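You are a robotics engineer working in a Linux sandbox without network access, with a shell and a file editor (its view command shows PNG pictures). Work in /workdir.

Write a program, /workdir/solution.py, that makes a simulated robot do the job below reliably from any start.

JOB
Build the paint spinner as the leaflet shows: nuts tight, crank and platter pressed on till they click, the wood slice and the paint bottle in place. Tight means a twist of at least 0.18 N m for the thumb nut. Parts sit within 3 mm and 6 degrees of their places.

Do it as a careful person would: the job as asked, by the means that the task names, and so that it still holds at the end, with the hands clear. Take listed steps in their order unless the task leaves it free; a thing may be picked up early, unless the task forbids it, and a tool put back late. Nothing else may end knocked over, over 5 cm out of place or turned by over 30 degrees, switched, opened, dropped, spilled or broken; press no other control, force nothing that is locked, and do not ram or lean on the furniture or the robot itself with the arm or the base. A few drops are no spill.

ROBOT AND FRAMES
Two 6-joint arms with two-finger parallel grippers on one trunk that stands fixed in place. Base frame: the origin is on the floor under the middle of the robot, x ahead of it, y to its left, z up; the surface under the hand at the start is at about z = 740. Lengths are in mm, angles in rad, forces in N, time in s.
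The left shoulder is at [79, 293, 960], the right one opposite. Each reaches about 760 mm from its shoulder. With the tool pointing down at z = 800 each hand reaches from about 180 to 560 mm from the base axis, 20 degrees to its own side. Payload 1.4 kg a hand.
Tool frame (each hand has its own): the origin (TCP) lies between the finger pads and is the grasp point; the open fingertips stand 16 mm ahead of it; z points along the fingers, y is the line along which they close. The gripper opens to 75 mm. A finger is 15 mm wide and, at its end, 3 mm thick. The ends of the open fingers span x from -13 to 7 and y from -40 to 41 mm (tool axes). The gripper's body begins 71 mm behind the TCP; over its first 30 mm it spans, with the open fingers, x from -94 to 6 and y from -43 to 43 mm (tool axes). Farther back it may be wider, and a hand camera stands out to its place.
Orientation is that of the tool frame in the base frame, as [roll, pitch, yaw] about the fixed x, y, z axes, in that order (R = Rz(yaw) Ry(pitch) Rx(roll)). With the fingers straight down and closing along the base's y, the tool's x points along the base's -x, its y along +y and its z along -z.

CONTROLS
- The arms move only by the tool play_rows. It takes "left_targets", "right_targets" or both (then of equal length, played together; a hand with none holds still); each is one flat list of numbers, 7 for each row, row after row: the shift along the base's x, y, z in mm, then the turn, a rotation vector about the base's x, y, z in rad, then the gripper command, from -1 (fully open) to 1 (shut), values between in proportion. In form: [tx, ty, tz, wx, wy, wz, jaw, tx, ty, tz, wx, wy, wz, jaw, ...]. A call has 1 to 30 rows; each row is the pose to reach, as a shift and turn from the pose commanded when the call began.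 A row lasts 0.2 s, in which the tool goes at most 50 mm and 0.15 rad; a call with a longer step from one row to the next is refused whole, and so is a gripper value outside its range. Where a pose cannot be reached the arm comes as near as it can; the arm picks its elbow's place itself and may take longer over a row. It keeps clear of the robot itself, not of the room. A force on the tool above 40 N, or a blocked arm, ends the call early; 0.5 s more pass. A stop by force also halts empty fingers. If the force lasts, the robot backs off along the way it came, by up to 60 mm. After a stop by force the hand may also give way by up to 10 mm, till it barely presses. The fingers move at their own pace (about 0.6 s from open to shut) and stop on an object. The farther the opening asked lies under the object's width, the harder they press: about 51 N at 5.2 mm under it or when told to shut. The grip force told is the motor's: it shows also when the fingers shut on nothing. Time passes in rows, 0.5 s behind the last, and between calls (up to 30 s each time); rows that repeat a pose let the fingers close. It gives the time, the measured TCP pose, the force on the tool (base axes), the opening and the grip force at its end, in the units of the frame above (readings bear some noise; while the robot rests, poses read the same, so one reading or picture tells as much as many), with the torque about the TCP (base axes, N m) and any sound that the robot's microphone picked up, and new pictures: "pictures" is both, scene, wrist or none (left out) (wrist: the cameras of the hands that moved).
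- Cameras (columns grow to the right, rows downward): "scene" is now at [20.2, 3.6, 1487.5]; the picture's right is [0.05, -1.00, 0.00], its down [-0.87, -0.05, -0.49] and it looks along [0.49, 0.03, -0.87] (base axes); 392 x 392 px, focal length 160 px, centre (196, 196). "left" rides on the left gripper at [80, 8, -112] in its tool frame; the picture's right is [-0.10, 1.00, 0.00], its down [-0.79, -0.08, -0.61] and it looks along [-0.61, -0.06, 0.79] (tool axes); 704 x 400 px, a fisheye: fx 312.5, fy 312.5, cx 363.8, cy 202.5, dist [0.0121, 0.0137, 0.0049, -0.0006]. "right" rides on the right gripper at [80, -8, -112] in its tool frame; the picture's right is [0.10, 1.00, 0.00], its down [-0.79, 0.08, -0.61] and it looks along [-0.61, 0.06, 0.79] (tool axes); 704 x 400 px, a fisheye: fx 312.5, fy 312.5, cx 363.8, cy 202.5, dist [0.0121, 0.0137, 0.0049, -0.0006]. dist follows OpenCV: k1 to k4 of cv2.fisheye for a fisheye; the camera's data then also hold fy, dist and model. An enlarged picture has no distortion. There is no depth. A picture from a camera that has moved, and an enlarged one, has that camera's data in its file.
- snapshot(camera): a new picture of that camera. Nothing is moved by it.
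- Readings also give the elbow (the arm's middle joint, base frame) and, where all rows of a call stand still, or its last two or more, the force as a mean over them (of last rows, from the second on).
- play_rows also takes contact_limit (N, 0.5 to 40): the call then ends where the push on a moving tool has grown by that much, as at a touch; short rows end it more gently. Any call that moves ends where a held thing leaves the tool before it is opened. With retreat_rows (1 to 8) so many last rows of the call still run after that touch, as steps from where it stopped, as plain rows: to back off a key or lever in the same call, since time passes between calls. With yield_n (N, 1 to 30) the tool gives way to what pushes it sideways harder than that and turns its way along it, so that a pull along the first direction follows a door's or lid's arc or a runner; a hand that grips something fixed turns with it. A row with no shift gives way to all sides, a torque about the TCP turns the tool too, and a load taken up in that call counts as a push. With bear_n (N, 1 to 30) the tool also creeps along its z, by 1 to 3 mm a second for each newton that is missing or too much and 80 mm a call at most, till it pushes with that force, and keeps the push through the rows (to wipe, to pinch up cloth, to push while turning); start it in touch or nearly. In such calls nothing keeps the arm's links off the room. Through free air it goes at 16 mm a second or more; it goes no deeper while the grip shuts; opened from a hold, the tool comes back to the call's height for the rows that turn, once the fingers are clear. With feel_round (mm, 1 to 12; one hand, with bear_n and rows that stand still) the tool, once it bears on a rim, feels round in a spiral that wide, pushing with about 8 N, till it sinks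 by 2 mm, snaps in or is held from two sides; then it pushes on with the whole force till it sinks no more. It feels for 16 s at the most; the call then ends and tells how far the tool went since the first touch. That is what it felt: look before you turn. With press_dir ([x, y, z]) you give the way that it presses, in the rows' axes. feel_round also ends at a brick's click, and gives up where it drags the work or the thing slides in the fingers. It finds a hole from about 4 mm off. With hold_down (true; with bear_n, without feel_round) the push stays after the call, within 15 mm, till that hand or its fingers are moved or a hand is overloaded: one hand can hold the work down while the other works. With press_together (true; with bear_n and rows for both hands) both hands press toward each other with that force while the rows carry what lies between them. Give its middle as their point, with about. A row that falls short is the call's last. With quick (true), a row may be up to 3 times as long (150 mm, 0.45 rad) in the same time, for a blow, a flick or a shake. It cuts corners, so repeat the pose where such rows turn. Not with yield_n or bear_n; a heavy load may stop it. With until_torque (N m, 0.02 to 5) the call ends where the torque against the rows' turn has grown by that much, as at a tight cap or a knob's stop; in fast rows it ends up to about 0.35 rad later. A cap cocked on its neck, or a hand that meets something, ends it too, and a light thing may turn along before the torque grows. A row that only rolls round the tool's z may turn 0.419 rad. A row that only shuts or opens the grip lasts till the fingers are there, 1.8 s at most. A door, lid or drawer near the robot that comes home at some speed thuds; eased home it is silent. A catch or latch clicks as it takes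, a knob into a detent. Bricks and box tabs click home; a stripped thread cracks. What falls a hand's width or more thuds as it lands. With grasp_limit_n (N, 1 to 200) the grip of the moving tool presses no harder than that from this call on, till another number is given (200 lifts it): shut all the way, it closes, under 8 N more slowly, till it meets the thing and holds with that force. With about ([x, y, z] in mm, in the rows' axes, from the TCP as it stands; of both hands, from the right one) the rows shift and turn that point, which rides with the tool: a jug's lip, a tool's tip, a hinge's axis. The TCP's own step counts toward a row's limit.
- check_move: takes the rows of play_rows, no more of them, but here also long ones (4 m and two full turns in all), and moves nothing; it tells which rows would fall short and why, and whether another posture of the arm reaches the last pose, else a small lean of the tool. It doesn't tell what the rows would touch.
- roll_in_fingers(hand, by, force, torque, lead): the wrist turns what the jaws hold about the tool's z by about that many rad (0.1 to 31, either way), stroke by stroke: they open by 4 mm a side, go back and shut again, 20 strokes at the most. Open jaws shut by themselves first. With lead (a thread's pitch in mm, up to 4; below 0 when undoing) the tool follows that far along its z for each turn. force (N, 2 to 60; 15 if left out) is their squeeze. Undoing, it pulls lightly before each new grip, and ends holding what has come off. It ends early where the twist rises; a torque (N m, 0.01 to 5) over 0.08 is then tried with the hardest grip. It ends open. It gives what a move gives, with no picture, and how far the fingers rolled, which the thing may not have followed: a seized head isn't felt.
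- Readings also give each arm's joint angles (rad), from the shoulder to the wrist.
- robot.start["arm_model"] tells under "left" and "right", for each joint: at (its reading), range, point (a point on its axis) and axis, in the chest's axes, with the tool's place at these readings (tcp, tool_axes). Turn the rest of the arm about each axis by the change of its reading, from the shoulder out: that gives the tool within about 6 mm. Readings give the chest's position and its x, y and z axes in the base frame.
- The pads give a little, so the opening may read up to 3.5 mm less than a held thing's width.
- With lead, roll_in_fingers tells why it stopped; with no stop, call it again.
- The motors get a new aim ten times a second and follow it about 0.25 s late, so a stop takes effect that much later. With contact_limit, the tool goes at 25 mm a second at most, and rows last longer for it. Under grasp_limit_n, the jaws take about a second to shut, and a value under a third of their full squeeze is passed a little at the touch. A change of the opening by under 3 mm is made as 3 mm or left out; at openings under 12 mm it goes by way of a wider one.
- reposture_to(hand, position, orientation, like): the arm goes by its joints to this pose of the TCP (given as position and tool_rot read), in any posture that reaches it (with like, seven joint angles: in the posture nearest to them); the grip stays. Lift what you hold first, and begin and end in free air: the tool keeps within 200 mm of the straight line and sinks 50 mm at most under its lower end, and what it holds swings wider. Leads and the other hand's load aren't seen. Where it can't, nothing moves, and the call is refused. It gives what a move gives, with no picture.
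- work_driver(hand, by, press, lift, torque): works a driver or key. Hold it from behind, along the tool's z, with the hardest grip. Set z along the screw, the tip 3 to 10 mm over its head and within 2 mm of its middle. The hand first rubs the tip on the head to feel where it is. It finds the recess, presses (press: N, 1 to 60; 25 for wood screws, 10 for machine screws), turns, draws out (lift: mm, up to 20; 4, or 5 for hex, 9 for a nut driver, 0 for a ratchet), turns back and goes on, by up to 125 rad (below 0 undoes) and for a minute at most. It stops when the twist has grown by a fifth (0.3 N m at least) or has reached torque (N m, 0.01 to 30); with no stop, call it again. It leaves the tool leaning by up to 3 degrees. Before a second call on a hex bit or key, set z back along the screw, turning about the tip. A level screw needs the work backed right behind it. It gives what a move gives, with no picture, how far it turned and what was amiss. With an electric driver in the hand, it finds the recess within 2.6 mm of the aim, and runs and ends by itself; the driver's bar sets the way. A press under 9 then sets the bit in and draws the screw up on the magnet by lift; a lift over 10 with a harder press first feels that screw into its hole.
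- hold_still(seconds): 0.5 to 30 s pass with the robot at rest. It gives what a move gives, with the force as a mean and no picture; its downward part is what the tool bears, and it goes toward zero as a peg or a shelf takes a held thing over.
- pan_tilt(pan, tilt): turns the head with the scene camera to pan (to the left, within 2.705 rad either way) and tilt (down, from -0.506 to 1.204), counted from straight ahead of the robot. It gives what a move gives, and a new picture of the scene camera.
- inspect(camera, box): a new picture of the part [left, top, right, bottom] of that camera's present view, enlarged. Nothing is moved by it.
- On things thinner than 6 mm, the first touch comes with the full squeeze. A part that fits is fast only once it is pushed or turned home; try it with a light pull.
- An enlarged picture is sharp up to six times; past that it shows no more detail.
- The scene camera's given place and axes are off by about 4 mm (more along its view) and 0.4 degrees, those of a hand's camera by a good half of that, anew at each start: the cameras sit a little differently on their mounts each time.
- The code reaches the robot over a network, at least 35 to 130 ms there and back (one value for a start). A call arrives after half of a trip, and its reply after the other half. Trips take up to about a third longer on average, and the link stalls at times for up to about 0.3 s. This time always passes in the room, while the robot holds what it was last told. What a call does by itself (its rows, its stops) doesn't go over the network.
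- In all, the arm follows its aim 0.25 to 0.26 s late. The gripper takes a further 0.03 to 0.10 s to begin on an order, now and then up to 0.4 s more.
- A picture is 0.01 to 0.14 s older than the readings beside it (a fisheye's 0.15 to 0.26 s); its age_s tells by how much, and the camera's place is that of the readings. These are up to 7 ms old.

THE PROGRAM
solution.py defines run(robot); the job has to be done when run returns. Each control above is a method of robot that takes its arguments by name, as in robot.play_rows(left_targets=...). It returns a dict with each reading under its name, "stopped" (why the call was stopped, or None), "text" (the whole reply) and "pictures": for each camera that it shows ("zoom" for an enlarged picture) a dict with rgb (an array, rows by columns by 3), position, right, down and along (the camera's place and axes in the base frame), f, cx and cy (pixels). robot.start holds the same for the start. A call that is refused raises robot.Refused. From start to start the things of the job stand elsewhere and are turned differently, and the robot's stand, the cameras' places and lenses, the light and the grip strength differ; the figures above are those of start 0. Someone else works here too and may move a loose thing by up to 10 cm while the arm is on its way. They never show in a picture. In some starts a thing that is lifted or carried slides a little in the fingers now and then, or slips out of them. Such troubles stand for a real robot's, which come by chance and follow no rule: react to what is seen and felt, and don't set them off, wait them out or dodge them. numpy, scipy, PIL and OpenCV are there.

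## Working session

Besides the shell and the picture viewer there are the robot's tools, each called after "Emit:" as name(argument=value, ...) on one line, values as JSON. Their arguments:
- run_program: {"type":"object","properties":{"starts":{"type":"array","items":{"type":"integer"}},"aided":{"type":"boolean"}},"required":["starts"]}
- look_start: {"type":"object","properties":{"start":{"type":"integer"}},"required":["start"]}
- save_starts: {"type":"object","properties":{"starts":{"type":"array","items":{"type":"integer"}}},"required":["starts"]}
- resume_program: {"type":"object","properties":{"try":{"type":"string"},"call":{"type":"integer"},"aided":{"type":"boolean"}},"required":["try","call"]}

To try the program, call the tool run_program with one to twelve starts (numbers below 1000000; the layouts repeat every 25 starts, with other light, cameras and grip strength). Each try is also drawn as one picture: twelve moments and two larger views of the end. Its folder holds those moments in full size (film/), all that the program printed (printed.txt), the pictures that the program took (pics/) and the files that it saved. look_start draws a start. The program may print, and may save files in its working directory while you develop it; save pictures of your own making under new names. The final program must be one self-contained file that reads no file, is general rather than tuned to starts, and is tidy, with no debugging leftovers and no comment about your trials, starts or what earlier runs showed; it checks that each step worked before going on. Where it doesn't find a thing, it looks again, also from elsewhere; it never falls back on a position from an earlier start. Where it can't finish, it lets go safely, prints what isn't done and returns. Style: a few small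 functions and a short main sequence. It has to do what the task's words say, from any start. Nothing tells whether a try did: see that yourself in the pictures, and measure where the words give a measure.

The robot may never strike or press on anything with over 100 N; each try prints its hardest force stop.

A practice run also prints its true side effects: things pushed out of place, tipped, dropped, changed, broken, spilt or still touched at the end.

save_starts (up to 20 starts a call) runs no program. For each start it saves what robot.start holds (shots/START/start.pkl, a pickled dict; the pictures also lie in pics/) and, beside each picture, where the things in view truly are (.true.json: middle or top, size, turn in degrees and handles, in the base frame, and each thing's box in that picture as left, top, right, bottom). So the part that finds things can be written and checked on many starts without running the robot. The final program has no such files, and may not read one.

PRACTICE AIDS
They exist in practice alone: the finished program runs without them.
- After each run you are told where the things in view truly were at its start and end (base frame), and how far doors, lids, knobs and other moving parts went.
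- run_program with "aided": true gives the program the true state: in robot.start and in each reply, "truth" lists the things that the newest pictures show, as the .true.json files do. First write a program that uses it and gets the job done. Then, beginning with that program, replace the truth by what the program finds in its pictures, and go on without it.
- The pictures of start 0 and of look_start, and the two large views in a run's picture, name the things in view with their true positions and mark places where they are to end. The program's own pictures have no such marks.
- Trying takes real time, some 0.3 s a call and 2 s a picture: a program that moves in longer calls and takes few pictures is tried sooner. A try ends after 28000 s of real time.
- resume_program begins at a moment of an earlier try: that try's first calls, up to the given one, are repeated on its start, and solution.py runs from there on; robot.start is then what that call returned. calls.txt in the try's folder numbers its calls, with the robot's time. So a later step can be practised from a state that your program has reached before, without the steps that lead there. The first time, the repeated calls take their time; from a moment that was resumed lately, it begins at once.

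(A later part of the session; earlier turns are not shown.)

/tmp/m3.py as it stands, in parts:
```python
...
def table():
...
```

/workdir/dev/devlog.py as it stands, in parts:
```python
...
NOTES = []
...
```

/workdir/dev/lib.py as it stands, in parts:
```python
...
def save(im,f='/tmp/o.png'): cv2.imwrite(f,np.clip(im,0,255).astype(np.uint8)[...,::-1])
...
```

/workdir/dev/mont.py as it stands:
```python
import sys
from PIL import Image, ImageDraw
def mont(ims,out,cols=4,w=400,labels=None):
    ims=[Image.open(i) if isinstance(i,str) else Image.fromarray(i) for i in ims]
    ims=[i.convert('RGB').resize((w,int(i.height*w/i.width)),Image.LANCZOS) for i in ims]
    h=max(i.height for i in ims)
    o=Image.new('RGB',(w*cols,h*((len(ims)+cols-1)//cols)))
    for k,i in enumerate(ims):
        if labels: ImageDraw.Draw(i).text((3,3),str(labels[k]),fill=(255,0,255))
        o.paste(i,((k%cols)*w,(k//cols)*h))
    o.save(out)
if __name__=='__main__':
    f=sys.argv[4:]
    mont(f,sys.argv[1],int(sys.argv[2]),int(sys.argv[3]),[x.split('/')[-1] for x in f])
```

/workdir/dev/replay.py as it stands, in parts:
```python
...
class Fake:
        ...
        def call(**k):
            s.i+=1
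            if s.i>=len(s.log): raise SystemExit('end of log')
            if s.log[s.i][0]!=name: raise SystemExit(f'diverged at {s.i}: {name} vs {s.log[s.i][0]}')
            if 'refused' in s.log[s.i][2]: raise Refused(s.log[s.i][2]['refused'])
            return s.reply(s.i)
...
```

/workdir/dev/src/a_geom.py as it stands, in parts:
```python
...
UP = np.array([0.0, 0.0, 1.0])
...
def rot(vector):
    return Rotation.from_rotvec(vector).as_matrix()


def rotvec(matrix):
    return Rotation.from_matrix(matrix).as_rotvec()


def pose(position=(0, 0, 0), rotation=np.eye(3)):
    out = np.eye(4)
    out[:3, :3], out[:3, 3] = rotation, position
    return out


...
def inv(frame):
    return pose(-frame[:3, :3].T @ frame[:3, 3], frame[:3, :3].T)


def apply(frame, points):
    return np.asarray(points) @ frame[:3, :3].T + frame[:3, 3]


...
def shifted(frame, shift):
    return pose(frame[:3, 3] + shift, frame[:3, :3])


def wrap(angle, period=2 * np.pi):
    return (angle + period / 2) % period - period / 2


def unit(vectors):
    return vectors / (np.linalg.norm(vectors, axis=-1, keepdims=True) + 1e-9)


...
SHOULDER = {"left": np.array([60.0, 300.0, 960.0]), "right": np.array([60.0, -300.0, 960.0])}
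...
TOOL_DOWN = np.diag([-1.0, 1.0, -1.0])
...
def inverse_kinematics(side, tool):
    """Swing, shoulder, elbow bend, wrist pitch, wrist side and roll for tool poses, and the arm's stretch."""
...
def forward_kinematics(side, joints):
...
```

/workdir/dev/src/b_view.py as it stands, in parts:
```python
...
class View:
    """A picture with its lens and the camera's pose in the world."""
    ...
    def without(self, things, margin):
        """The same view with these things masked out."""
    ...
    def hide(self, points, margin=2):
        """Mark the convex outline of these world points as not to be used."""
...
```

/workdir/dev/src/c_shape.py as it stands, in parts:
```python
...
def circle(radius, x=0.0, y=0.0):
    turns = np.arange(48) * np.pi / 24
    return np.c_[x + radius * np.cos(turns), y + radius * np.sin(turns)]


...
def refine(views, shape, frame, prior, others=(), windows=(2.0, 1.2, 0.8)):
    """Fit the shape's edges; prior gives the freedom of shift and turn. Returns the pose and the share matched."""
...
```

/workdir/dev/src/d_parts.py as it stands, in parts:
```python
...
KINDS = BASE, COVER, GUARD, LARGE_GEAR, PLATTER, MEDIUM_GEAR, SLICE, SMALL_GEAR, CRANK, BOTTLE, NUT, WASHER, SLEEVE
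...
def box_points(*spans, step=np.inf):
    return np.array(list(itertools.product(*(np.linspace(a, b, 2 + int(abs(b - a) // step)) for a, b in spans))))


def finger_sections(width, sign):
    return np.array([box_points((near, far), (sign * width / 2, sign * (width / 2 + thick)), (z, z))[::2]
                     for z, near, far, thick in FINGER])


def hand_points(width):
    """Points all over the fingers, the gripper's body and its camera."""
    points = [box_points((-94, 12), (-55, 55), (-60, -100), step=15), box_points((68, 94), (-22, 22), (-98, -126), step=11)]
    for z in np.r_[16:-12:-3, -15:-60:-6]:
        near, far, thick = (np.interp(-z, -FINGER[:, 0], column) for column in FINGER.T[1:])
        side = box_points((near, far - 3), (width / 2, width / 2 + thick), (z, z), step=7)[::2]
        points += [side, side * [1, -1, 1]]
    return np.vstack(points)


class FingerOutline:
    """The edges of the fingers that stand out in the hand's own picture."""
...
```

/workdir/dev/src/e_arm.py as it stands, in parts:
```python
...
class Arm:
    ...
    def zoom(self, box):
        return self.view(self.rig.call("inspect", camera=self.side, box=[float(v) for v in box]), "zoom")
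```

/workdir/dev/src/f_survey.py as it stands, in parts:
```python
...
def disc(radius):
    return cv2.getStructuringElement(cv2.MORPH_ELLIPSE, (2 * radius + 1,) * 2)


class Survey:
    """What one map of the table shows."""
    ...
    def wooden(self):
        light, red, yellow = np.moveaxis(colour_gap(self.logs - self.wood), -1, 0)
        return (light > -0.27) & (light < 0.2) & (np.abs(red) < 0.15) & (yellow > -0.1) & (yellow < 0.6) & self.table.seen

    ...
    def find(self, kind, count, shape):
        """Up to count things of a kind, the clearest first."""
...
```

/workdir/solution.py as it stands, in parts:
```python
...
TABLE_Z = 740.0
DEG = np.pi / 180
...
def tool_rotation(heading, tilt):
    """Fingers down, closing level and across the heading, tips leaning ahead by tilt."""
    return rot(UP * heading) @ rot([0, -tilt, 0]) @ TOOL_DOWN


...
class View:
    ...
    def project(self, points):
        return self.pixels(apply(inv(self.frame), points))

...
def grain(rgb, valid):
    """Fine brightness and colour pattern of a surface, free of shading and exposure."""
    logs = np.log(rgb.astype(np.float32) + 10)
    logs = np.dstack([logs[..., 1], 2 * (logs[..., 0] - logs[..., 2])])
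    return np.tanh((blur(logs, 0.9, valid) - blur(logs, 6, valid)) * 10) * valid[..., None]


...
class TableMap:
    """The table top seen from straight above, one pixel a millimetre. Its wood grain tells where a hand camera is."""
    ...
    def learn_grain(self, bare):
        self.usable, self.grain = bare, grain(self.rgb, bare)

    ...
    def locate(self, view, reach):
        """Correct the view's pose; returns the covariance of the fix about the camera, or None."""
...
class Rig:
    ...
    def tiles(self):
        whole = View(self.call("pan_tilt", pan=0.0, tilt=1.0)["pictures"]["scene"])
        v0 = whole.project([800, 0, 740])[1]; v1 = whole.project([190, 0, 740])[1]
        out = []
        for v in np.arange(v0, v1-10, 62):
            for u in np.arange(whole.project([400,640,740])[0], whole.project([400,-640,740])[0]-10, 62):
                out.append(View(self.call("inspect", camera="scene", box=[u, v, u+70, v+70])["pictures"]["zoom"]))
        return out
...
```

```bash
cd /workdir; cat > dev/an4.py <<'E'
exec(open('dev/lib.py').read())
def jac(side,q):
    T=forward_kinematics(side,q); J=np.zeros((6,6))
    for k in range(6):
        d=np.zeros(6); d[k]=1e-5; U=forward_kinematics(side,q+d)
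        J[:3,k]=(U[:3,3]-T[:3,3])/1e-5/1000; J[3:,k]=rotvec(U[:3,:3]@T[:3,:3].T)/1e-5
    return J
for run in sys.argv[1:]:
  log,notes=pickle.load(open(run+'/log.pkl','rb'))
  rd=lambda r,s: pose(r[s+'_position'],Rotation.from_euler('xyz',r[s+'_tool_rot']).as_matrix())
  for s in SHOULDER:
    aim=rd(log[0][2],s); D=[];TAU=[]
    for name,k,r,_ in log[1:]:
        if name=='play_rows' and s+'_targets' in k:
            l=np.array(k[s+'_targets'][-7:]); aim=pose(aim[:3,3]+l[:3],rot(l[3:6])@aim[:3,:3])
            if r['stopped']: print('stop',r['stopped']); break
            q=inverse_kinematics(s,rd(r,s))[0]; qa,st=inverse_kinematics(s,aim)
            if st<508:
                D.append(qa-q); TAU.append(jac(s,q).T@np.r_[r[s+'_contact_force'],r[s+'_moment']])
    D=np.array(D);TAU=np.array(TAU)
    if len(D)<8: continue
    print(run,s,len(D))
    for j in range(6):
        p=np.polyfit(D[:,j],TAU[:,j],1); print(j,'k',p.round(2),'res',np.std(TAU[:,j]-np.polyval(p,D[:,j])).round(3),'lag pct',np.percentile(D[:,j]*1e3,[5,25,50,75,95]))
E
python3 dev/an4.py runs/008_start4 runs/007_start4; python3 - <<'E'
import pickle
log,notes=pickle.load(open('/workdir/runs/008_start4/log.pkl','rb'))
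for i in (139,140):
    print(log[i][0],log[i][1],log[i][2]['pictures'],list(log[i][2])[:8])
print(log[138][2]['text'][:1500])
E
python3 -c "
import cv2,glob
for f in sorted(glob.glob('/workdir/runs/008_start4/pics/*zoom.png'))[8:16]: print(f,cv2.imread(f).shape)"
```

```text
runs/008_start4 left 26
0 k [-34.03   0.01] res 0.181 lag pct [-5.67 -2.67 -1.88  2.1   3.76]
1 k [-3.28 -0.03] res 0.362 lag pct [-9.07  7.44 10.94 14.1  24.26]
2 k [-5.41 -0.03] res 0.526 lag pct [-21.94  -3.94   0.94   6.71  13.29]
3 k [-8.24  0.05] res 0.387 lag pct [-12.47  -5.71  -1.79   2.7   14.63]
4 k [1.24 0.01] res 0.085 lag pct [-6.52 -3.61  1.79  3.86  9.27]
5 k [-3.72 -0.  ] res 0.044 lag pct [-6.49 -3.23 -0.48  3.58  6.72]
runs/008_start4 right 24
0 k [-28.43   0.03] res 0.198 lag pct [-5.05 -2.91 -0.88  4.33  5.26]
1 k [-4.29  0.04] res 0.503 lag pct [-7.29  9.21 13.4  16.91 21.06]
2 k [-25.91   0.11] res 0.548 lag pct [-12.06  -9.55   1.65   4.42   9.8 ]
3 k [17.57  0.19] res 0.446 lag pct [-9.23 -3.44 -1.94  1.71  9.84]
4 k [-9.4   0.01] res 0.072 lag pct [-5.62 -4.81 -0.14  2.7   5.65]
5 k [-3.92 -0.02] res 0.052 lag pct [-7.82 -5.18 -2.07  1.83  5.52]
runs/007_start4 left 9
0 k [-30.65   0.  ] res 0.202 lag pct [-3.47 -2.18 -1.83  3.25  3.98]
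1 k [28.48 -0.28] res 0.411 lag pct [ 6.39  8.54 10.77 11.35 20.15]
2 k [-33.89   0.36] res 0.571 lag pct [-16.47   1.13   3.17   6.61  15.31]
3 k [0.39 0.37] res 0.594 lag pct [-11.6   -6.37  -0.48   2.81   3.59]
4 k [ 2.21 -0.01] res 0.087 lag pct [-6.74 -3.13  0.58  3.14  5.6 ]
5 k [-6.3 -0. ] res 0.035 lag pct [-5.81 -5.15  1.82  6.39  7.71]
snapshot {'camera': 'right'} {'right': {'position': array([288.4, -84.2, 894.7]), 'right': array([-0.5591,  0.8291, -0.0023]), 'down': array([0.3451, 0.2353, 0.9086]), 'along': array([ 0.7539,  0.5071, -0.4177]), 'f': 312.5, 'cx': 363.8, 'cy': 202.5, 'fy': 312.5, 'dist': array([ 0.0121,  0.0137,  0.0049, -0.0006]), 'model': 'fisheye', 'age_s': 0.163}} ['stopped', 'text', 'taken', 'truth', 'pictures']
inspect {'camera': 'right', 'box': [309.04206042568785, 0.0, 419.04206042568785, 110.0]} {'zoom': {'position': array([288.4, -84.2, 894.6]), 'right': array([-0.5591,  0.8291, -0.0023]), 'down': array([0.3453, 0.2354, 0.9085]), 'along': array([ 0.7538,  0.507 , -0.418 ]), 'f': 1552.5, 'cx': 350.8, 'cy': 1176.9, 'age_s': 0.168}} ['stopped', 'text', '4.97 times; it has an f, cx and cy of its own', 'truth', 'pictures']
time_s: 191.3
left_position: [222.1, 559.4, 989.3]
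left_tool_rot: [-3.112, -0.037, -2.272]
left_contact_force: [0.2, 0.7, 0.3]
left_moment: [0.0, -0.03, 0.04]
left_width: 75.0
left_gripper_force: 0.0
left_joint angles: [-1.005, 0.337, 0.0, 1.4, 1.443, 1.546, -0.136]
left_elbow: [117.0, 390.9, 1209.0]
right_position: [389.7, -15.4, 832.7]
right_tool_rot: [3.093, 0.48, -2.658]
right_contact_force: [-1.1, 0.0, 0.8]
right_moment: [0.02, 0.0, 0.03]
right_width: 75.0
right_gripper_force: 0.0
right_joint angles: [0.714, 0.492, 0.0, 1.843, 0.326, 1.628, 0.204]
right_elbow: [169.9, -205.1, 1193.0]
right joints allow a turn about the tool's z of: [1.92, -2.269]
chest position: [0.0, -0.0, 959.9]
chest axes: [[1.0, 0.0, 0.0], [0.0, 1.0, 0.0], [0.0, 0.0, 1.0]]
head pan, tilt: [0.0, 1.002]
/workdir/runs/008_start4/pics/013_zoom.png (392, 392, 3)
/workdir/runs/008_start4/pics/014_zoom.png (392, 392, 3)
/workdir/runs/008_start4/pics/018_zoom.png (704, 704, 3)
/workdir/runs/008_start4/pics/021_zoom.png (704, 704, 3)
/workdir/runs/008_start4/pics/025_zoom.png (704, 704, 3)
/workdir/runs/008_start4/pics/029_zoom.png (704, 704, 3)
/workdir/runs/008_start4/pics/032_zoom.png (704, 704, 3)
/workdir/runs/008_start4/pics/036_zoom.png (704, 704, 3)
```

```bash
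cd /workdir; cp dev/src/e_arm.py dev/old_arm.py; cat > dev/src/e_arm.py <<'E'


# ---------------------------------------------------------------- arms

def heading_of(tool):
    return np.arctan2(-tool[0, 1], tool[1, 1])


def within_reach(side, tool, spare=0.0):
    """Whether tool poses lie inside the joints' ranges; spare (1 for a working pose) leaves room for corrections."""
    joints, stretch = inverse_kinematics(side, tool)
    return (stretch < 512 - 7 * spare) & (joints[3] < 1.52 - 0.04 * spare)


class Arm:
    """One arm. Its readings are off by a few degrees, so every move goes through a correction learnt from pictures.
    Its joints trail their commands, so each is led by its lag in the way that it last went."""

    LAG = np.array([3, 13, 9, 5, 4, 5]) * 1e-3
    PLAY = np.array([8, 4, 4, 6, 8, 10]) * 1e-3

    def __init__(self, rig, side):
        self.rig, self.side, self.jaw = rig, side, -1.0
        self.slip, self.twist = np.zeros(3), np.zeros(3)
        self.held = self.grasp = None
        self.start_afresh()
        view = View(rig.robot.start["pictures"][side])
        fingers, _ = refine([view], FingerOutline(self.told("width")), self.aim, (3, 3, 3, 1e-5, 1e-5, 1e-5),
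                            windows=(5, 3, 1.5, 1))
        self.mount = inv(fingers) @ view.frame

    def start_afresh(self):
        self.aim = self.goal = self.reading()
        self.lead, self.bias = np.zeros(6), np.zeros(6)

    def told(self, name):
        return self.rig.state[f"{self.side}_{name}"]

    def reading(self):
        return pose(self.told("position"), Rotation.from_euler("xyz", self.told("tool_rot")).as_matrix())

    def joints(self, frame):
        return inverse_kinematics(self.side, frame)[0]

    def wrist_angles(self, frame, swing):
        return Rotation.from_matrix(rot(-UP * swing) @ frame[:3, :3] @ TOOL_DOWN).as_euler("YXZ")

    def corrected(self, frame, sign):
        """The true pose for a reading (sign 1), or the reading for a true pose (sign -1)."""
        swing = self.joints(frame)[0]
        wrist = Rotation.from_euler("YXZ", self.wrist_angles(frame, swing) + sign * self.twist).as_matrix()
        return pose(frame[:3, 3] + sign * self.slip, rot(UP * swing) @ wrist @ TOOL_DOWN)

    def tool(self):
        return self.corrected(self.reading(), 1)

    def learn(self, camera):
        """Take over the correction that a located picture gives."""
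        true, read = camera @ inv(self.mount), self.reading()
        swing = self.joints(read)[0]
        self.slip = true[:3, 3] - read[:3, 3]
        self.twist = wrap(self.wrist_angles(true, swing) - self.wrist_angles(read, swing))

    def line(self, start, end, step):
        """Poses along a straight line, turning the way that the wrist can."""
        swings = [self.joints(frame)[0] for frame in (start, end)]
        turn = swings[1] + wrap(heading_of(end) - swings[1]) - swings[0] - wrap(heading_of(start) - swings[0])
        shift, rest = end[:3, 3] - start[:3, 3], rotvec(rot(-UP * turn) @ end[:3, :3] @ start[:3, :3].T)
        count = int(max(np.linalg.norm(shift) / step, np.hypot(turn, np.linalg.norm(rest)) / 0.125)) + 1
        return [pose(start[:3, 3] + shift * part, rot(UP * turn * part) @ rot(rest * part) @ start[:3, :3])
                for part in np.arange(1, count + 1) / count]

    def drawn_in(self, frame):
        inward = unit((SHOULDER[self.side] - frame[:3, 3]) * [1, 1, 0])
        for _ in range(200):
            if not within_reach(self.side, frame):
                frame = shifted(frame, inward)
        return frame

    def play(self, aims, **options):
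        """Play commanded poses, one a row, or more where a row would be too long."""
        rows = []
        for last, aim in zip([self.aim] + aims, aims):
            move = inv(last) @ aim
            fits = np.linalg.norm(move[:3, 3]) < 49 and np.linalg.norm(rotvec(move[:3, :3])) < 0.147
            rows += [aim] if fits else self.line(last, aim, 45)
        for part in np.array_split(rows, (len(rows) + 20) // 21):
            targets = [[*(aim[:3, 3] - self.aim[:3, 3]), *rotvec(aim[:3, :3] @ self.aim[:3, :3].T), self.jaw] for aim in part]
            reply = self.rig.call("play_rows", **{f"{self.side}_targets": np.ravel(targets).tolist()}, **options)
            self.aim = part[-1]
            if reply["stopped"]:
                self.start_afresh()
                break
        return reply

    def move(self, *targets, step=35, **options):
        """Go through true poses of the tool."""
        aims = []
        for target in targets:
            for frame in self.line(self.goal, self.corrected(target, -1), step):
                last, self.goal = self.joints(self.goal), self.drawn_in(frame)
                joints = self.joints(self.goal)
                self.lead = np.clip(self.lead + (joints - last) / 2e-3, -1, 1)
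                aims.append(forward_kinematics(self.side, joints + self.lead * self.LAG + self.bias))
            aims.append(aims[-1])
        return self.play(aims, **options)

    def approach(self, target, rise=8.0):
        """Come down to a pose in free air, each joint from the side that it would keep on the way further down."""
        wanted = self.corrected(target, -1)
        above = self.joints(shifted(wanted, UP * rise))
        way = np.where(self.joints(shifted(wanted, -5 * UP)) - self.joints(wanted) > -1e-3, 1, -1)
        above = way * np.minimum(way * above, way * self.joints(wanted) - self.PLAY)
        self.move(self.corrected(forward_kinematics(self.side, above), 1), step=20)
        self.move(target, step=max(4, rise / 4))
        self.bias = np.clip(self.bias + self.joints(self.goal) - self.joints(self.reading()), -0.04, 0.04)

    def set_jaw(self, width, **options):
        self.jaw = float(np.clip(1 - width / 37.5, -1, 1))
        return self.play([self.aim] * 3, **options)

    def picture(self, box=None):
        """The hand camera's picture, or an enlarged part of it, with the hand itself masked out."""
        if box is None:
            view = View(self.rig.call("snapshot", camera=self.side)["pictures"][self.side])
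        else:
            view = View(self.rig.call("inspect", camera=self.side, box=[float(edge) for edge in box])["pictures"]["zoom"])
        tool = self.tool()
        view.frame = tool @ self.mount
        for sign in (1, -1):
            sections = finger_sections(self.told("width"), sign)
            for pair in zip(sections, sections[1:]):
                view.hide(apply(tool, np.vstack(pair)), int(view.focal / 130))
        view.hide(apply(tool, BODY), 6)
        return view
E
python3 - <<'E'
import re
s=open('/workdir/dev/src/d_parts.py').read()
s=s.replace('''def finger_sections(''','''BODY = box_points((-94, 16), (-58, 58), (-58, -100), step=15)


def finger_sections(''')
s=s.replace('points = [box_points((-94, 12), (-55, 55), (-60, -100), step=15), box_points','points = [BODY, box_points')
open('/workdir/dev/src/d_parts.py','w').write(s)
E
cat > dev/t_mask.py <<'E'
exec(open('dev/lib.py').read())
class R: pass
ims=[]
for n in (0,7,16):
    st=pickle.load(open(f'shots/{n}/start.pkl','rb')); rig=R(); rig.robot=R(); rig.robot.start=rig.state=st; rig.call=lambda name,**k: st
    for s in SHOULDER:
        a=Arm(rig,s); v=a.picture(); print(a.mount[:3,3])
        im=v.rgb.copy(); e=cv2.morphologyEx(v.free,cv2.MORPH_GRADIENT,np.ones((2,2)))>0; im[e]=(255,0,255); ims.append(im)
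mont(ims[:4],'/tmp/o.png',2,704)
E
python3 dev/t_mask.py
```

```text
[  79.75    9.66 -112.86]
[  79.7    -7.27 -112.37]
[  77.41    7.04 -113.14]
[  78.65   -7.33 -110.61]
[  78.97    5.97 -110.06]
[  82.06   -8.57 -113.32]
```

View /tmp/o.png

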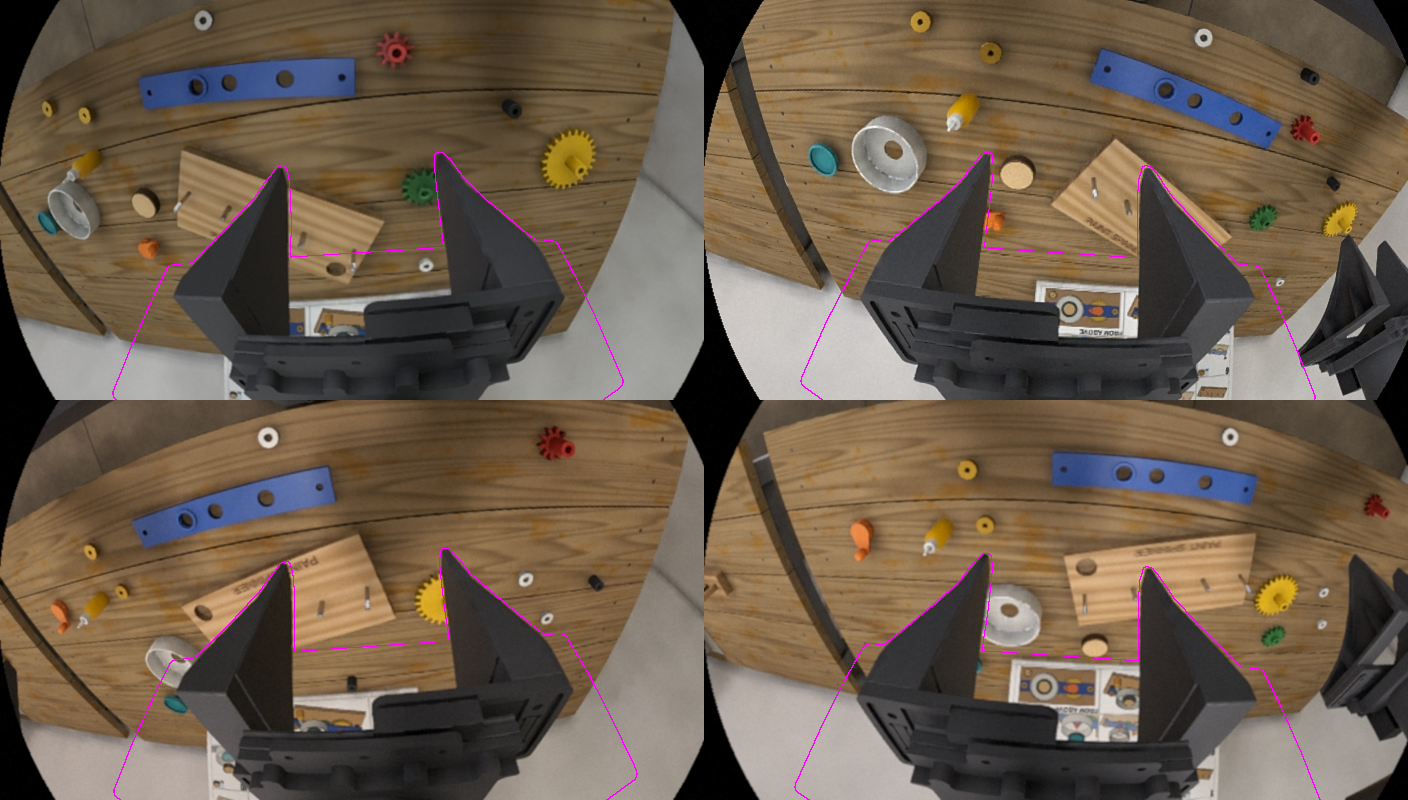

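```bash
cd /workdir; sed -i 's/BODY = box_points((-94, 16), (-58, 58), (-58, -100), step=15)/BODY = box_points((-94, 10), (-48, 48), (-68, -100), step=15)/' dev/src/d_parts.py
cat > dev/src/g_bench.py <<'E'


# ---------------------------------------------------------------- the robot at its table

class Failure(Exception):
    pass


class Bench:
    """The robot, the table and where the things on it are believed to be."""

    def __init__(self, robot):
        self.robot, self.state = robot, robot.start
        self.arms = {side: Arm(self, side) for side in SHOULDER}
        self.things, self.parked, self.scene_error = [], set(), np.zeros(6)

    def call(self, control, **arguments):
        reply = getattr(self.robot, control)(**arguments)
        if "left_position" in reply:
            self.state = reply
        return reply

    def park(self, arm):
        if arm.side not in self.parked:
            sign = np.sign(SHOULDER[arm.side][1])
            here, there = arm.tool(), pose((200, 540 * sign, 980), tool_rotation(0.9 * sign, 0))
            arm.move(shifted(here, UP * max(0, TABLE_Z + 130 - here[2, 3])), there)
            self.parked.add(arm.side)

    def scene_pictures(self):
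        """Enlarged pictures that cover the table."""
        for arm in self.arms.values():
            self.park(arm)
        whole = View(self.call("pan_tilt", pan=0.0, tilt=1.0)["pictures"]["scene"])
        views = []
        for top in np.arange(whole.project([870, 0, TABLE_Z])[1], whole.project([190, 0, TABLE_Z])[1] - 10, 68):
            left, right = (whole.project([400, y, TABLE_Z])[0] for y in (660, -660))
            for left in np.arange(left, right - 10, 68):
                views.append(View(self.call("inspect", camera="scene", box=[left, top, left + 76, top + 76])["pictures"]["zoom"]))
        return views

    def survey(self):
        self.table = TableMap(self.scene_pictures())
        survey = Survey(self.table)
        self.things = [thing for kind in KINDS for thing in survey.find(kind, kind.count, kind.shape)]
        self.top = survey.top
        self.table.learn_grain(cv2.erode(np.uint8(survey.unclaimed & survey.wooden()), disc(3)) > 0)

    def look(self, arm):
        """A picture from the hand, placed by the table's grain."""
        view = arm.picture()
        bare = view.without(self.things, 4)
        view.spread = self.table.locate(bare, 12)
        if view.spread is None:
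            view.spread = self.table.locate(bare, 30)
        if view.spread is not None:
            view.frame = bare.frame
            arm.learn(view.frame)
        return view
E
cat > dev/exp3.py <<'E'

def run(robot):
    B = Bench(robot); B.survey(); print(len(B.things))
    free = cv2.distanceTransform(np.uint8(B.table.usable), cv2.DIST_L2, 5)
    free = cv2.distanceTransform(np.uint8(B.top & (B.table.view.without(B.things, 2).free > 0)), cv2.DIST_L2, 5)
    for side, head in (("left", 0.0), ("right", 1.3)):
        a = B.arms[side]; B.parked.discard(side)
        r = np.linalg.norm(B.table.grid[..., :2] - SHOULDER[side][:2], axis=2)
        i = np.unravel_index((free * (r > 400) * (r < 450)).argmax(), r.shape); p = B.table.grid[i].astype(float)
        sw = np.arctan2(*(p - SHOULDER[side])[1::-1]); R = tool_rotation(sw - head, 0)
        print(side, p, free[i])
        a.move(pose(p + UP * 130, R)); v = B.look(a); print(B.table.quality, a.slip, a.twist / DEG)
        rng = np.random.default_rng(1)
        def err(T):
            v = B.look(a); t = a.tool(); return np.r_[t[:3, 3] - T[:3, 3], rotvec(t[:3, :3] @ T[:3, :3].T) / DEG]
        for k in range(3):
            T = pose(p + UP * 75 + np.r_[rng.normal(0, 8, 2), 0], rot(rng.normal(0, .03, 3)) @ R)
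            for n in range(3):
                a.approach(T); print("appr", err(T), a.bias * 1e3)
            for d in (8, 20):
                a.move(shifted(T, -d * UP), step=4); print(" down", err(shifted(T, -d * UP)))
            for d in (18, 0):
                a.move(shifted(T, -d * UP), step=6); print(" up", err(shifted(T, -d * UP)))
            T = shifted(T, np.r_[rng.normal(0, 2, 2), 0]); a.move(T, step=4); print(" side", err(T))
        a.set_jaw(0); T = pose(p + UP * 22, R); a.move(shifted(T, UP * 15)); B.look(a); a.approach(T); print("low", err(T))
        for d in (3, 6, 9, 12, 16, 20, 26, 32):
            rep = a.move(shifted(T, -d * UP), step=3); NOTES.append(("press", side, len(LOGGED.log) - 1, a.aim))
            print("press", d, a.tool()[:3, 3] - T[:3, 3], a.told("contact_force"), a.told("moment"), rep["stopped"])
            if rep["stopped"] or a.told("contact_force")[2] > 25: break
        a.move(shifted(T, UP * 5)); a.approach(T)
        for n in (10, 25):
            rep = a.play([a.aim] * 15, bear_n=n); print("bear", a.tool()[:3, 3] - T[:3, 3], a.told("contact_force"), rep["stopped"], [k for k in rep if "left" not in k and "right" not in k][4:])
            rep = a.play([a.aim] * 3); print(" then", a.tool()[:3, 3] - T[:3, 3], a.told("contact_force"))
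            a.start_afresh()
        a.move(shifted(T, UP * 10)); print("after", err(shifted(T, UP * 10))); a.approach(shifted(T, UP * 2)); print(a.bias * 1e3)
        rep = a.move(shifted(T, -25 * UP), step=3, contact_limit=5); print("limit", a.tool()[:3, 3] - T[:3, 3], a.told("contact_force"), rep["stopped"])
        a.move(shifted(T, UP * 10)); print("after", err(shifted(T, UP * 10))); a.approach(shifted(T, UP * 2)); print(a.bias * 1e3)
        a.set_jaw(75); B.park(a)
E
cat dev/src/*.py dev/exp3.py dev/devlog.py > solution.py; python3 -c "import solution"
```

```text
(no output)
```

Emit:
run_program(starts=[5])

```text
start 5: the program ran to its end; ended at 268 s after 195 calls; force stops 0; side effects: none; picture: runs/010_start5/film.png
truly, at the start (base frame, mm): spinner base middle [507.0, 73.0, 770.0], turned -93.0 degrees; thick washer middle [501.0, 282.0, 744.0], turned -131.0 degrees; large gear middle [380.0, 405.0, 759.0], turned -92.0 degrees; thick washer middle [455.0, 446.0, 744.0], turned 167.0 degrees; medium gear middle [313.0, 281.0, 750.0], turned -119.0 degrees; thick washer middle [299.0, 416.0, 744.0], turned 94.0 degrees; small gear middle [398.0, 295.0, 759.0], turned 37.0 degrees; spacer sleeve middle [211.0, 307.0, 751.0], turned -121.0 degrees; gear cover middle [383.0, 84.0, 746.0], turned -92.0 degrees; splash guard middle [468.0, -167.0, 757.0], turned -88.0 degrees; bare wood slice middle [332.0, -147.0, 748.0], turned -127.0 degrees; paint dropper bottle middle [508.0, -346.0, 779.0], turned -83.0 degrees; thumb nut middle [226.0, -117.0, 746.0], turned 172.0 degrees; thumb nut middle [250.0, -229.0, 746.0], turned -98.0 degrees; crank middle [233.0, -172.0, 759.0], turned -4.0 degrees; platter middle [292.0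, -47.0, 750.0], turned -60.0 degrees
truly, at the end (base frame, mm): spinner base middle [507.0, 73.0, 770.0], turned -93.0 degrees; large gear middle [380.0, 405.0, 759.0], turned -92.0 degrees; thick washer middle [455.0, 446.0, 744.0], turned 167.0 degrees; medium gear middle [313.0, 281.0, 750.0], turned -119.0 degrees; thick washer middle [299.0, 416.0, 744.0], turned 94.0 degrees; small gear middle [398.0, 295.0, 759.0], turned 37.0 degrees; spacer sleeve middle [606.0, 339.0, 751.0], turned 179.0 degrees; spacer sleeve middle [211.0, 307.0, 751.0], turned -121.0 degrees; gear cover middle [383.0, 84.0, 746.0], turned -92.0 degrees; splash guard middle [468.0, -167.0, 757.0], turned -88.0 degrees; bare wood slice middle [332.0, -147.0, 748.0], turned -127.0 degrees; paint dropper bottle middle [508.0, -346.0, 779.0], turned -83.0 degrees; thumb nut middle [226.0, -117.0, 746.0], turned 172.0 degrees; thumb nut middle [250.0, -229.0, 746.0], turned -98.0 degrees; crank middle [233.0, -172.0, 759.0], turned -4.0 degrees; platter middle [292.0, -47.0, 750.0], turned -60.0 degrees
 0.76 -0.39  0.23  0.15  0.03] [ 2.42  3.68 -9.21 -4.34 11.62  2.24]
 down [0.25 0.25 0.63 0.17 0.01 0.23]
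 down [ 1.07 -0.07 -0.34  0.18 -0.02  0.25]
 up [ 0.37  0.33 -0.34  0.32  0.28  0.2 ]
 up [ 3.53 -0.84  2.48 -0.07 -0.51  0.23]
 side [ 4.56 -0.5   4.49 -0.2  -0.73  0.24]
appr [ 1.37 -0.04 -1.13  0.1   0.1   0.04] [  0.71  -4.52   3.3  -12.53  10.96   1.63]
appr [ 1.26  0.39  1.48 -0.08 -0.31 -0.08] [ -0.8   -1.01   2.76 -10.12   9.9    5.67]
appr [-0.97 -0.46 -0.32 -0.02 -0.18  0.31] [ 1.43  3.07 -5.32 -3.27  8.56 -2.34]
 down [-0.9  -0.15 -0.49  0.11  0.08  0.25]
 down [-1.65  1.63 -2.46  0.39  0.63  0.41]
 up [-0.56  1.34 -1.22  0.17  0.19  0.12]
 up [ 2.73  0.01  1.5  -0.   -0.13  0.13]
 side [ 1.44  1.61  1.76 -0.03 -0.18  0.13]
appr [-0.99 -1.51  0.68 -0.14  0.18 -0.48] [-0.24  3.73 -5.88 -6.44 12.14  4.53]
appr [ 1.22  0.23  0.34 -0.07  0.07 -0.13] [-2.08  0.14  0.9  -9.41 12.9   6.72]
appr [ 0.19  0.58 -0.06  0.05 -0.31  0.04] [-2.8   3.86 -6.19 -1.74 10.83  6.67]
 down [ 0.15  0.68 -0.25  0.23  0.04  0.24]
 down [0.3  0.62 0.41 0.24 0.05 0.35]
 up [-2.54  1.44 -3.12  0.41  0.4   0.09]
 up [ 0.64 -1.75  1.79  0.09 -0.21 -0.06]
 side [ 1.35 -2.    1.91  0.08 -0.25 -0.08]
low [-1.71 -3.62 -0.6  -0.04  0.18 -0.56]
press 3 [-0.21  0.58 -3.2 ] [-0.6, 0.4, 0.7] [-0.01, 0.01, 0.01] None
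press 6 [-0.11  0.18 -4.6 ] [-0.6, -0.9, 3.1] [-0.02, 0.04, -0.01] None
press 9 [-0.01  0.18 -4.8 ] [-0.8, 0.0, 4.7] [0.0, 0.01, -0.06] None
press 12 [-0.01  0.28 -4.8 ] [-0.5, -0.9, 5.3] [0.0, 0.0, -0.05] None
press 16 [-0.01  0.28 -5.  ] [-1.1, -0.6, 6.8] [0.0, 0.01, -0.02] None
press 20 [-0.01  0.18 -5.1 ] [-3.0, -0.2, 9.2] [0.02, 0.02, -0.02] None
press 26 [-0.11 -0.12 -5.4 ] [-3.0, 0.2, 12.2] [-0.14, -0.01, -0.01] None
press 32 [-0.01 -0.02 -5.6 ] [-4.3, -0.2, 14.7] [-0.15, -0.03, -0.01] None
bear [ 0.49  0.38 -5.4 ] [-0.8, -1.6, 9.9] None ['chest axes', 'head pan, tilt', 'pictures']
 then [ 0.49  0.38 -5.5 ] [-2.3, -2.0, 11.7]
bear [ 0.29 -0.22 -6.2 ] [-6.9, -0.6, 25.5] None ['chest axes', 'head pan, tilt', 'pictures']
 then [ 0.29 -0.22 -6.2 ] [-6.6, -0.9, 25.1]
after [  0.3    0.69 -14.6    0.63  -0.78   0.39]
[  3.74 -20.39   1.79  15.08 -14.19  -8.61]
limit [-1.9   2.09 -2.6 ] [-0.4, -1.3, -0.2] stopped in row 6 (right hand): the force on the tool changed by as much as was asked; the commanded pose now lies on the row's line, as far along as the tool got
after [ 1.55 -1.06 -4.59 -0.22 -0.09  0.24]
[-2.7  -4.43 -7.04 15.84 13.7   3.98]
real time 326, cpu 91
```

```bash
cd /workdir; head -48 runs/010_start5/printed.txt
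```

```text
17
left [425. 563. 740.] 99.46358
(np.int64(335), 368) [ 1.74 14.6   2.85] [-3.72 -0.51  1.53]
appr [-1.98 -3.75 -4.28 -0.58  0.86 -0.38] [  1.07   2.42 -14.44   4.34  -5.88   1.51]
appr [ 3.85 -0.81  2.15 -0.11 -0.41 -0.12] [ 5.16 -2.05  3.35 -2.72 -0.41 -1.98]
appr [ 0.37  0.47  0.78 -0.06 -0.17 -0.08] [ 3.38 -1.49  6.06 -4.04  1.96 -0.28]
 down [-1.8   0.06 -1.62 -0.28  0.15  0.05]
 down [-2.47 -0.26 -1.77 -0.24  0.12  0.09]
 up [-1.42  0.81 -1.54 -0.13  0.1   0.23]
 up [-2.48  0.22 -3.28 -0.12  0.14  0.24]
 side [-3.99  1.84 -2.96  0.1   0.39  0.4 ]
appr [ 0.38 -2.11 -1.03  0.13  0.1  -0.11] [ 3.86  4.01 -8.25  3.8  -3.42 -4.66]
appr [-1.04  0.13 -0.86 -0.21 -0.1  -0.21] [  2.31   5.51 -15.6    8.09  -0.91   0.76]
appr [ 0.12  0.3  -1.32 -0.18  0.17  0.15] [ 0.99 -3.24 -3.71  1.43 -0.59 -2.33]
 down [-0.76 -0.01 -0.02 -0.09  0.12  0.16]
 down [-0.02  0.6   1.42  0.12 -0.16  0.17]
 up [-0.86 -0.18 -1.94 -0.08 -0.06 -0.08]
 up [ 0.03  0.51  0.31 -0.07 -0.07 -0.07]
 side [-0.29 -0.52  0.32  0.06 -0.32 -0.08]
appr [-0.63 -2.44  1.08 -0.22  0.15 -0.46] [ 2.38  1.34 -9.01 -2.55 -0.19  1.74]
appr [ 1.71  2.22  1.32  0.28 -0.53  0.16] [ 1.32  2.   -5.42  3.09 -0.94  0.87]
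appr [-1.9  -0.34 -2.12 -0.33  0.39  0.04] [-0.52 -2.37 -4.04 -0.32 -1.51  0.84]
 down [-1.17  0.6  -0.79 -0.07  0.05  0.12]
 down [-0.19  1.28  0.    0.02 -0.05  0.22]
 up [-2.13 -0.32 -1.48 -0.32  0.38  0.39]
 up [ 1.7   1.87  0.52  0.25 -0.31  0.3 ]
 side [ 0.24 -0.95  0.87  0.01 -0.17  0.2 ]
low [ 1.13 -3.42 -0.97 -0.1   0.14 -0.46]
press 3 [-0.17  0.38 -3.77] [-0.4, 0.3, 0.2] [-0.01, 0.03, -0.03] None
press 6 [ 0.03  0.78 -4.57] [-0.1, 0.0, 1.5] [-0.01, 0.03, 0.0] None
press 9 [ 0.03  0.78 -4.77] [0.3, -1.6, 3.3] [0.03, -0.03, -0.05] None
press 12 [ 0.13  0.68 -4.87] [1.3, 0.1, 3.6] [0.01, 0.03, -0.03] None
press 16 [ 0.13  0.78 -5.07] [0.3, -1.3, 5.6] [0.02, 0.0, 0.0] None
press 20 [ 0.13  0.98 -5.17] [-1.4, -1.9, 6.1] [0.04, 0.02, -0.04] None
press 26 [ 0.13  0.88 -5.37] [-1.5, -0.4, 7.3] [-0.03, 0.04, -0.03] None
press 32 [ 0.13  1.08 -5.57] [-2.7, -1.0, 10.4] [0.01, 0.03, -0.01] None
bear [ 0.53  1.38 -5.57] [0.4, -0.7, 9.7] None ['chest axes', 'head pan, tilt', 'pictures']
 then [ 0.53  1.38 -5.57] [0.7, -0.5, 9.0]
bear [ 0.23  1.68 -6.77] [-1.8, -2.5, 24.6] None ['chest axes', 'head pan, tilt', 'pictures']
 then [ 0.23  1.68 -6.77] [-1.5, -1.8, 24.3]
after [  0.63   1.03 -14.58   0.32  -0.73   0.04]
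[ -3.11 -12.15  -5.22  21.24  -0.43  -2.61]
limit [-2.37 -2.37 -2.48] [0.5, -0.9, 1.2] stopped in row 6 (left hand): the force on the tool changed by as much as was asked; the commanded pose now lies on the row's line, as far along as the tool got
after [ 0.68  1.74 -7.56  0.32 -0.34  0.17]
[  0.6   -4.44 -17.37  32.18  -4.41  -2.53]
right [ 439. -428.  740.] 97.0
(np.int64(312), 320) [ 6.8  -1.83  3.34] [-2.88  0.43 -1.15]
appr [-1.85 -2.2  -0.74 -0.76  0.64 -0.3 ] [ 0.69  1.46 -0.82 -4.27 12.48  3.81]
```

```bash
cd /workdir; cat > dev/an5.py <<'E'
exec(open('dev/lib.py').read())
np.set_printoptions(precision=0,suppress=True,linewidth=170,formatter={'float':lambda x:'%4.0f'%x})
log,notes=pickle.load(open(sys.argv[1]+'/log.pkl','rb')); s=sys.argv[2]
rd=lambda r,s: pose(r[s+'_position'],Rotation.from_euler('xyz',r[s+'_tool_rot']).as_matrix())
aim=rd(log[0][2],s); ql=qal=inverse_kinematics(s,aim)[0]; n=0
for name,k,r,_ in log[1:]:
    if name=='play_rows' and s+'_targets' in k:
        l=np.array(k[s+'_targets'][-7:]); aim=pose(aim[:3,3]+l[:3],rot(l[3:6])@aim[:3,:3])
        q=inverse_kinematics(s,rd(r,s))[0]; qa,st=inverse_kinematics(s,aim)
        n+=1
        if int(sys.argv[3])<=n<int(sys.argv[4]): print(len(k[s+'_targets'])//7,'dcmd',(qa-qal)*1e3,'dq',(q-ql)*1e3,'lag',(qa-q)*1e3)
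        ql,qal=q,qa
E
python3 dev/an5.py runs/010_start5 left 2 39
```

```text
9 dcmd [-405  810 -834   24   -0  130] dq [-397  805 -841   31   -5  119] lag [  -5    8    3   -5    2    4]
4 dcmd [ -20   38  150 -152  -24    5] dq [ -24   33  145 -152  -14    5] lag [  -1   12    9   -6   -8    4]
4 dcmd [  13    7   19  -26   18   11] dq [   9    4   33  -31   12    8] lag [   4   15   -5   -1   -2    7]
2 dcmd [  -8  -41  -43   32  -19  -19] dq [  -5  -12  -36   27  -15   -5] lag [   1  -13  -12    4   -6   -7]
4 dcmd [  13   33   37  -36   17   20] dq [   6    8   13  -24    8   10] lag [   8   11   12   -8    4    3]
2 dcmd [  -9  -39  -15   26  -13  -23] dq [  -3   -9    5   12   -7  -11] lag [   2  -19   -8    6   -2   -9]
4 dcmd [  14   33   37  -36   17   20] dq [   9    2   14  -21    9    7] lag [   6   12   15   -9    6    5]
3 dcmd [  -1    9   19  -26   -1    2] dq [   2    8   31  -32   -0   -1] lag [   4   12    3   -3    6    8]
5 dcmd [  -0   13   27  -39   -0   -4] dq [  -0   10   26  -38    0    0] lag [   4   15    4   -5    5    4]
2 dcmd [  -1  -18  -26   19   -1   -1] dq [  -1    3  -17   12    2    1] lag [   3   -5   -5    3    3    2]
5 dcmd [  -2  -30  -37   56    2   -5] dq [  -1  -26  -15   42    2    1] lag [   2   -9  -26   17    2   -4]
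2 dcmd [  -8   -1   12   -5    3   11] dq [  -3    2   -5    5    5    3] lag [  -2  -13  -10    7   -0    3]
2 dcmd [ -25   69 -116  102   11  -17] dq [ -26   45 -122  107   11   -8] lag [  -1   11   -4    2    0   -6]
4 dcmd [  14    6   39  -37    9   21] dq [   5   -0   34  -34    9   15] lag [   7   17    1   -1    1    0]
2 dcmd [  -6  -27  -53   46  -21  -24] dq [  -0    3  -33   35  -17  -19] lag [   1  -12  -19   10   -4   -5]
4 dcmd [  11   32   39  -37   17   20] dq [   7    1   27  -30   11   10] lag [   5   19   -7    3    3    6]
2 dcmd [ -16  -24  -50   44  -14  -15] dq [  -8   -1  -34   38   -9   -4] lag [  -3   -4  -23    9   -3   -5]
4 dcmd [  14   28   39  -37   17   20] dq [   7   14   11  -24   11   13] lag [   4   10    5   -4    3    3]
3 dcmd [  -0   -2   30  -32   -2   -2] dq [  -0   -3   32  -32    0   -2] lag [   4   11    3   -4    1    2]
5 dcmd [  -2   12   25  -37   -2   -5] dq [  -0    6   35  -47   -1   -2] lag [   3   17   -7    5    0   -1]
2 dcmd [  -1  -30    6   -1   -3   -7] dq [  -0    1   -3    5   -2   -3] lag [   2  -14    1   -1   -1   -5]
5 dcmd [  -1  -17  -66   74    0    6] dq [  -1  -14  -53   67   -0    1] lag [   2  -16  -12    6   -1   -0]
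2 dcmd [   1  -10   37  -19   -0   -2] dq [   0  -22   44  -26    0   -0] lag [   3   -4  -18   13   -2   -2]
2 dcmd [   6  -40   46   -9  -23  -67] dq [   3  -35   38   -5  -18  -65] lag [   6   -9  -10    9   -6   -4]
4 dcmd [   8   33   19  -26   17   20] dq [   8   10    8   -9    7   10] lag [   5   14   -0   -8    4    7]
2 dcmd [ -10  -27  -45   34  -17  -16] dq [  -4    2  -36   24   -7   -3] lag [  -0  -14   -9    3   -5   -6]
4 dcmd [  14   33   37  -36   17   20] dq [   9    4   24  -31    9    8] lag [   4   15    4   -2    3    6]
2 dcmd [ -16  -32  -31   40  -17  -21] dq [  -8   -0  -14   32   -8   -7] lag [  -3  -17  -13    6   -6   -9]
4 dcmd [  14   33   37  -36   17   20] dq [   8    5   19  -24    9    6] lag [   2   11    5   -5    2    6]
3 dcmd [  -2    4   14  -27   -0    1] dq [   1    3   21  -31   -0   -1] lag [   0   12   -1   -2    2    7]
5 dcmd [  -0   14   23  -36   -1   -5] dq [  -1   15   17  -33   -0    3] lag [   1   11    5   -5    1   -0]
2 dcmd [  -2  -30    0   14   -2    4] dq [  -2   -2    0    8    0    1] lag [   1  -18    5    1   -1    2]
5 dcmd [  -6  -20  -55   55    2   -6] dq [  -4  -18  -48   52    1    1] lag [  -1  -20   -2    4    0   -5]
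2 dcmd [  -3   -1   20   -3   -3    2] dq [  -2  -11   23   -6   -3   -0] lag [  -2  -10   -5    7    0   -3]
3 dcmd [   0    0    0    0    0    0] dq [  -3   -3    4   -1    2    0] lag [   1   -8   -9    8   -2   -3]
3 dcmd [ -13   90   36  -97    6   40] dq [ -13   67   25  -85    4   33] lag [   1   16    1   -4    1    4]
2 dcmd [  -6   12    6  -18  -16  -22] dq [  -3    9   13  -24  -11   -7] lag [  -2   20   -5    2   -5  -11]
```

```bash
cd /workdir; cat > dev/exp4.py <<'E'

def run(robot):
    B = Bench(robot); a = B.arms["left"]
    T = pose((470, 200, 830), tool_rotation(-0.25, 0)); a.move(shifted(T, UP * 30), T)
    q = a.joints(a.reading()); F = lambda d: forward_kinematics("left", q + np.array(d) * 1e-3)
    def go(tag, aims):
        a.play(aims); NOTES.append((tag, a.joints(a.aim), a.joints(a.reading()), a.aim, a.reading()))
    for k in range(14): go("neutral", [F(np.zeros(6))])
    for k in range(6): go("neutral8", [F(np.zeros(6))] * 8)
    w = np.array([.5, 1, 1, -1, .5, .5])
    for k in range(26): go("up", [F(w * 2 * k)])
    for k in range(10): go("same", [F(w * 50)])
    for k in range(6): go("same8", [F(w * 50)] * 8)
    for k in range(4): B.call("hold_still", seconds=1.0); NOTES.append(("hold", a.joints(a.aim), a.joints(a.reading()), a.aim, a.reading()))
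    for k in range(26): go("down", [F(w * (50 - 3 * k))])
    for k in range(10): go("there", [F(w * -60)] * 2 + [F(w * (-60 + 10 * n)) for n in range(7)] + [F(w * 0)])
    for k in range(10): go("shake", [F(w * 6 * n * (-1) ** n) for n in range(6, -1, -1)] + [F(w * 0)])
E
cat dev/src/*.py dev/exp4.py dev/devlog.py > solution.py; python3 -c "import solution"
```

```text
(no output)
```

Emit:
run_program(starts=[5])

```text
start 5: the program ran to its end; ended at 139 s after 113 calls; force stops 0; side effects: none; picture: runs/011_start5/film.png
truly, at the start (base frame, mm): spinner base middle [507.0, 73.0, 770.0], turned -93.0 degrees; thick washer middle [501.0, 282.0, 744.0], turned -131.0 degrees; large gear middle [380.0, 405.0, 759.0], turned -92.0 degrees; thick washer middle [455.0, 446.0, 744.0], turned 167.0 degrees; medium gear middle [313.0, 281.0, 750.0], turned -119.0 degrees; thick washer middle [299.0, 416.0, 744.0], turned 94.0 degrees; small gear middle [398.0, 295.0, 759.0], turned 37.0 degrees; spacer sleeve middle [211.0, 307.0, 751.0], turned -121.0 degrees; gear cover middle [383.0, 84.0, 746.0], turned -92.0 degrees; splash guard middle [468.0, -167.0, 757.0], turned -88.0 degrees; bare wood slice middle [332.0, -147.0, 748.0], turned -127.0 degrees; paint dropper bottle middle [508.0, -346.0, 779.0], turned -83.0 degrees; thumb nut middle [226.0, -117.0, 746.0], turned 172.0 degrees; thumb nut middle [250.0, -229.0, 746.0], turned -98.0 degrees; crank middle [233.0, -172.0, 759.0], turned -4.0 degrees; platter middle [292.0, -47.0, 750.0], turned -60.0 degrees
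truly, at the end (base frame, mm): spinner base middle [507.0, 73.0, 770.0], turned -93.0 degrees; thick washer middle [501.0, 282.0, 744.0], turned -131.0 degrees; large gear middle [380.0, 405.0, 759.0], turned -92.0 degrees; thick washer middle [455.0, 446.0, 744.0], turned 167.0 degrees; medium gear middle [313.0, 281.0, 750.0], turned -119.0 degrees; thick washer middle [299.0, 416.0, 744.0], turned 94.0 degrees; small gear middle [398.0, 295.0, 759.0], turned 37.0 degrees; spacer sleeve middle [211.0, 307.0, 751.0], turned -121.0 degrees; gear cover middle [383.0, 84.0, 746.0], turned -92.0 degrees; splash guard middle [468.0, -167.0, 757.0], turned -88.0 degrees; bare wood slice middle [332.0, -147.0, 748.0], turned -127.0 degrees; paint dropper bottle middle [508.0, -346.0, 779.0], turned -83.0 degrees; thumb nut middle [226.0, -117.0, 746.0], turned 172.0 degrees; thumb nut middle [250.0, -229.0, 746.0], turned -98.0 degrees; crank middle [233.0, -172.0, 759.0], turned -4.0 degrees; platter middle [292.0, -47.0, 750.0], turned -60.0 degrees
real time 90, cpu 1
```

```bash
cd /workdir; cat > dev/an6.py <<'E'
exec(open('dev/lib.py').read())
log,N=pickle.load(open(sys.argv[1]+'/log.pkl','rb'))
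q0=N[0][1]; A=np.array([n[1]-q0 for n in N])*1e3; Q=np.array([n[2]-q0 for n in N])*1e3
P=np.array([n[4][:3,3]-n[3][:3,3] for n in N])
im=np.full((1080,1400,3),255,np.uint8)
for j in range(6):
    y0=j*150+75; sc=1.3*(1,1,1,-1,1,1)[j]*(2,1,1,1,2,2)[j]
    for D,c in ((A,(0,0,255)),(Q,(255,0,0))):
        pts=np.int32(np.c_[np.arange(len(D))*12+20,y0+20-D[:,j]*sc]); cv2.polylines(im,[pts],False,c); [cv2.circle(im,tuple(p),2,c,-1) for p in pts]
for j,c in enumerate(((255,0,0),(0,160,0),(0,0,255))):
    pts=np.int32(np.c_[np.arange(len(D))*12+20,990-P[:,j]*10]); cv2.polylines(im,[pts],False,c)
for i,n in enumerate(N):
    if i==0 or n[0]!=N[i-1][0]: cv2.line(im,(i*12+14,0),(i*12+14,1080),(180,180,180)); cv2.putText(im,n[0],(i*12+16,12),0,.4,(0,0,0))
save(im)
E
python3 dev/an6.py $(ls -d runs/* | tail -1)
```

```text
(no output)
```

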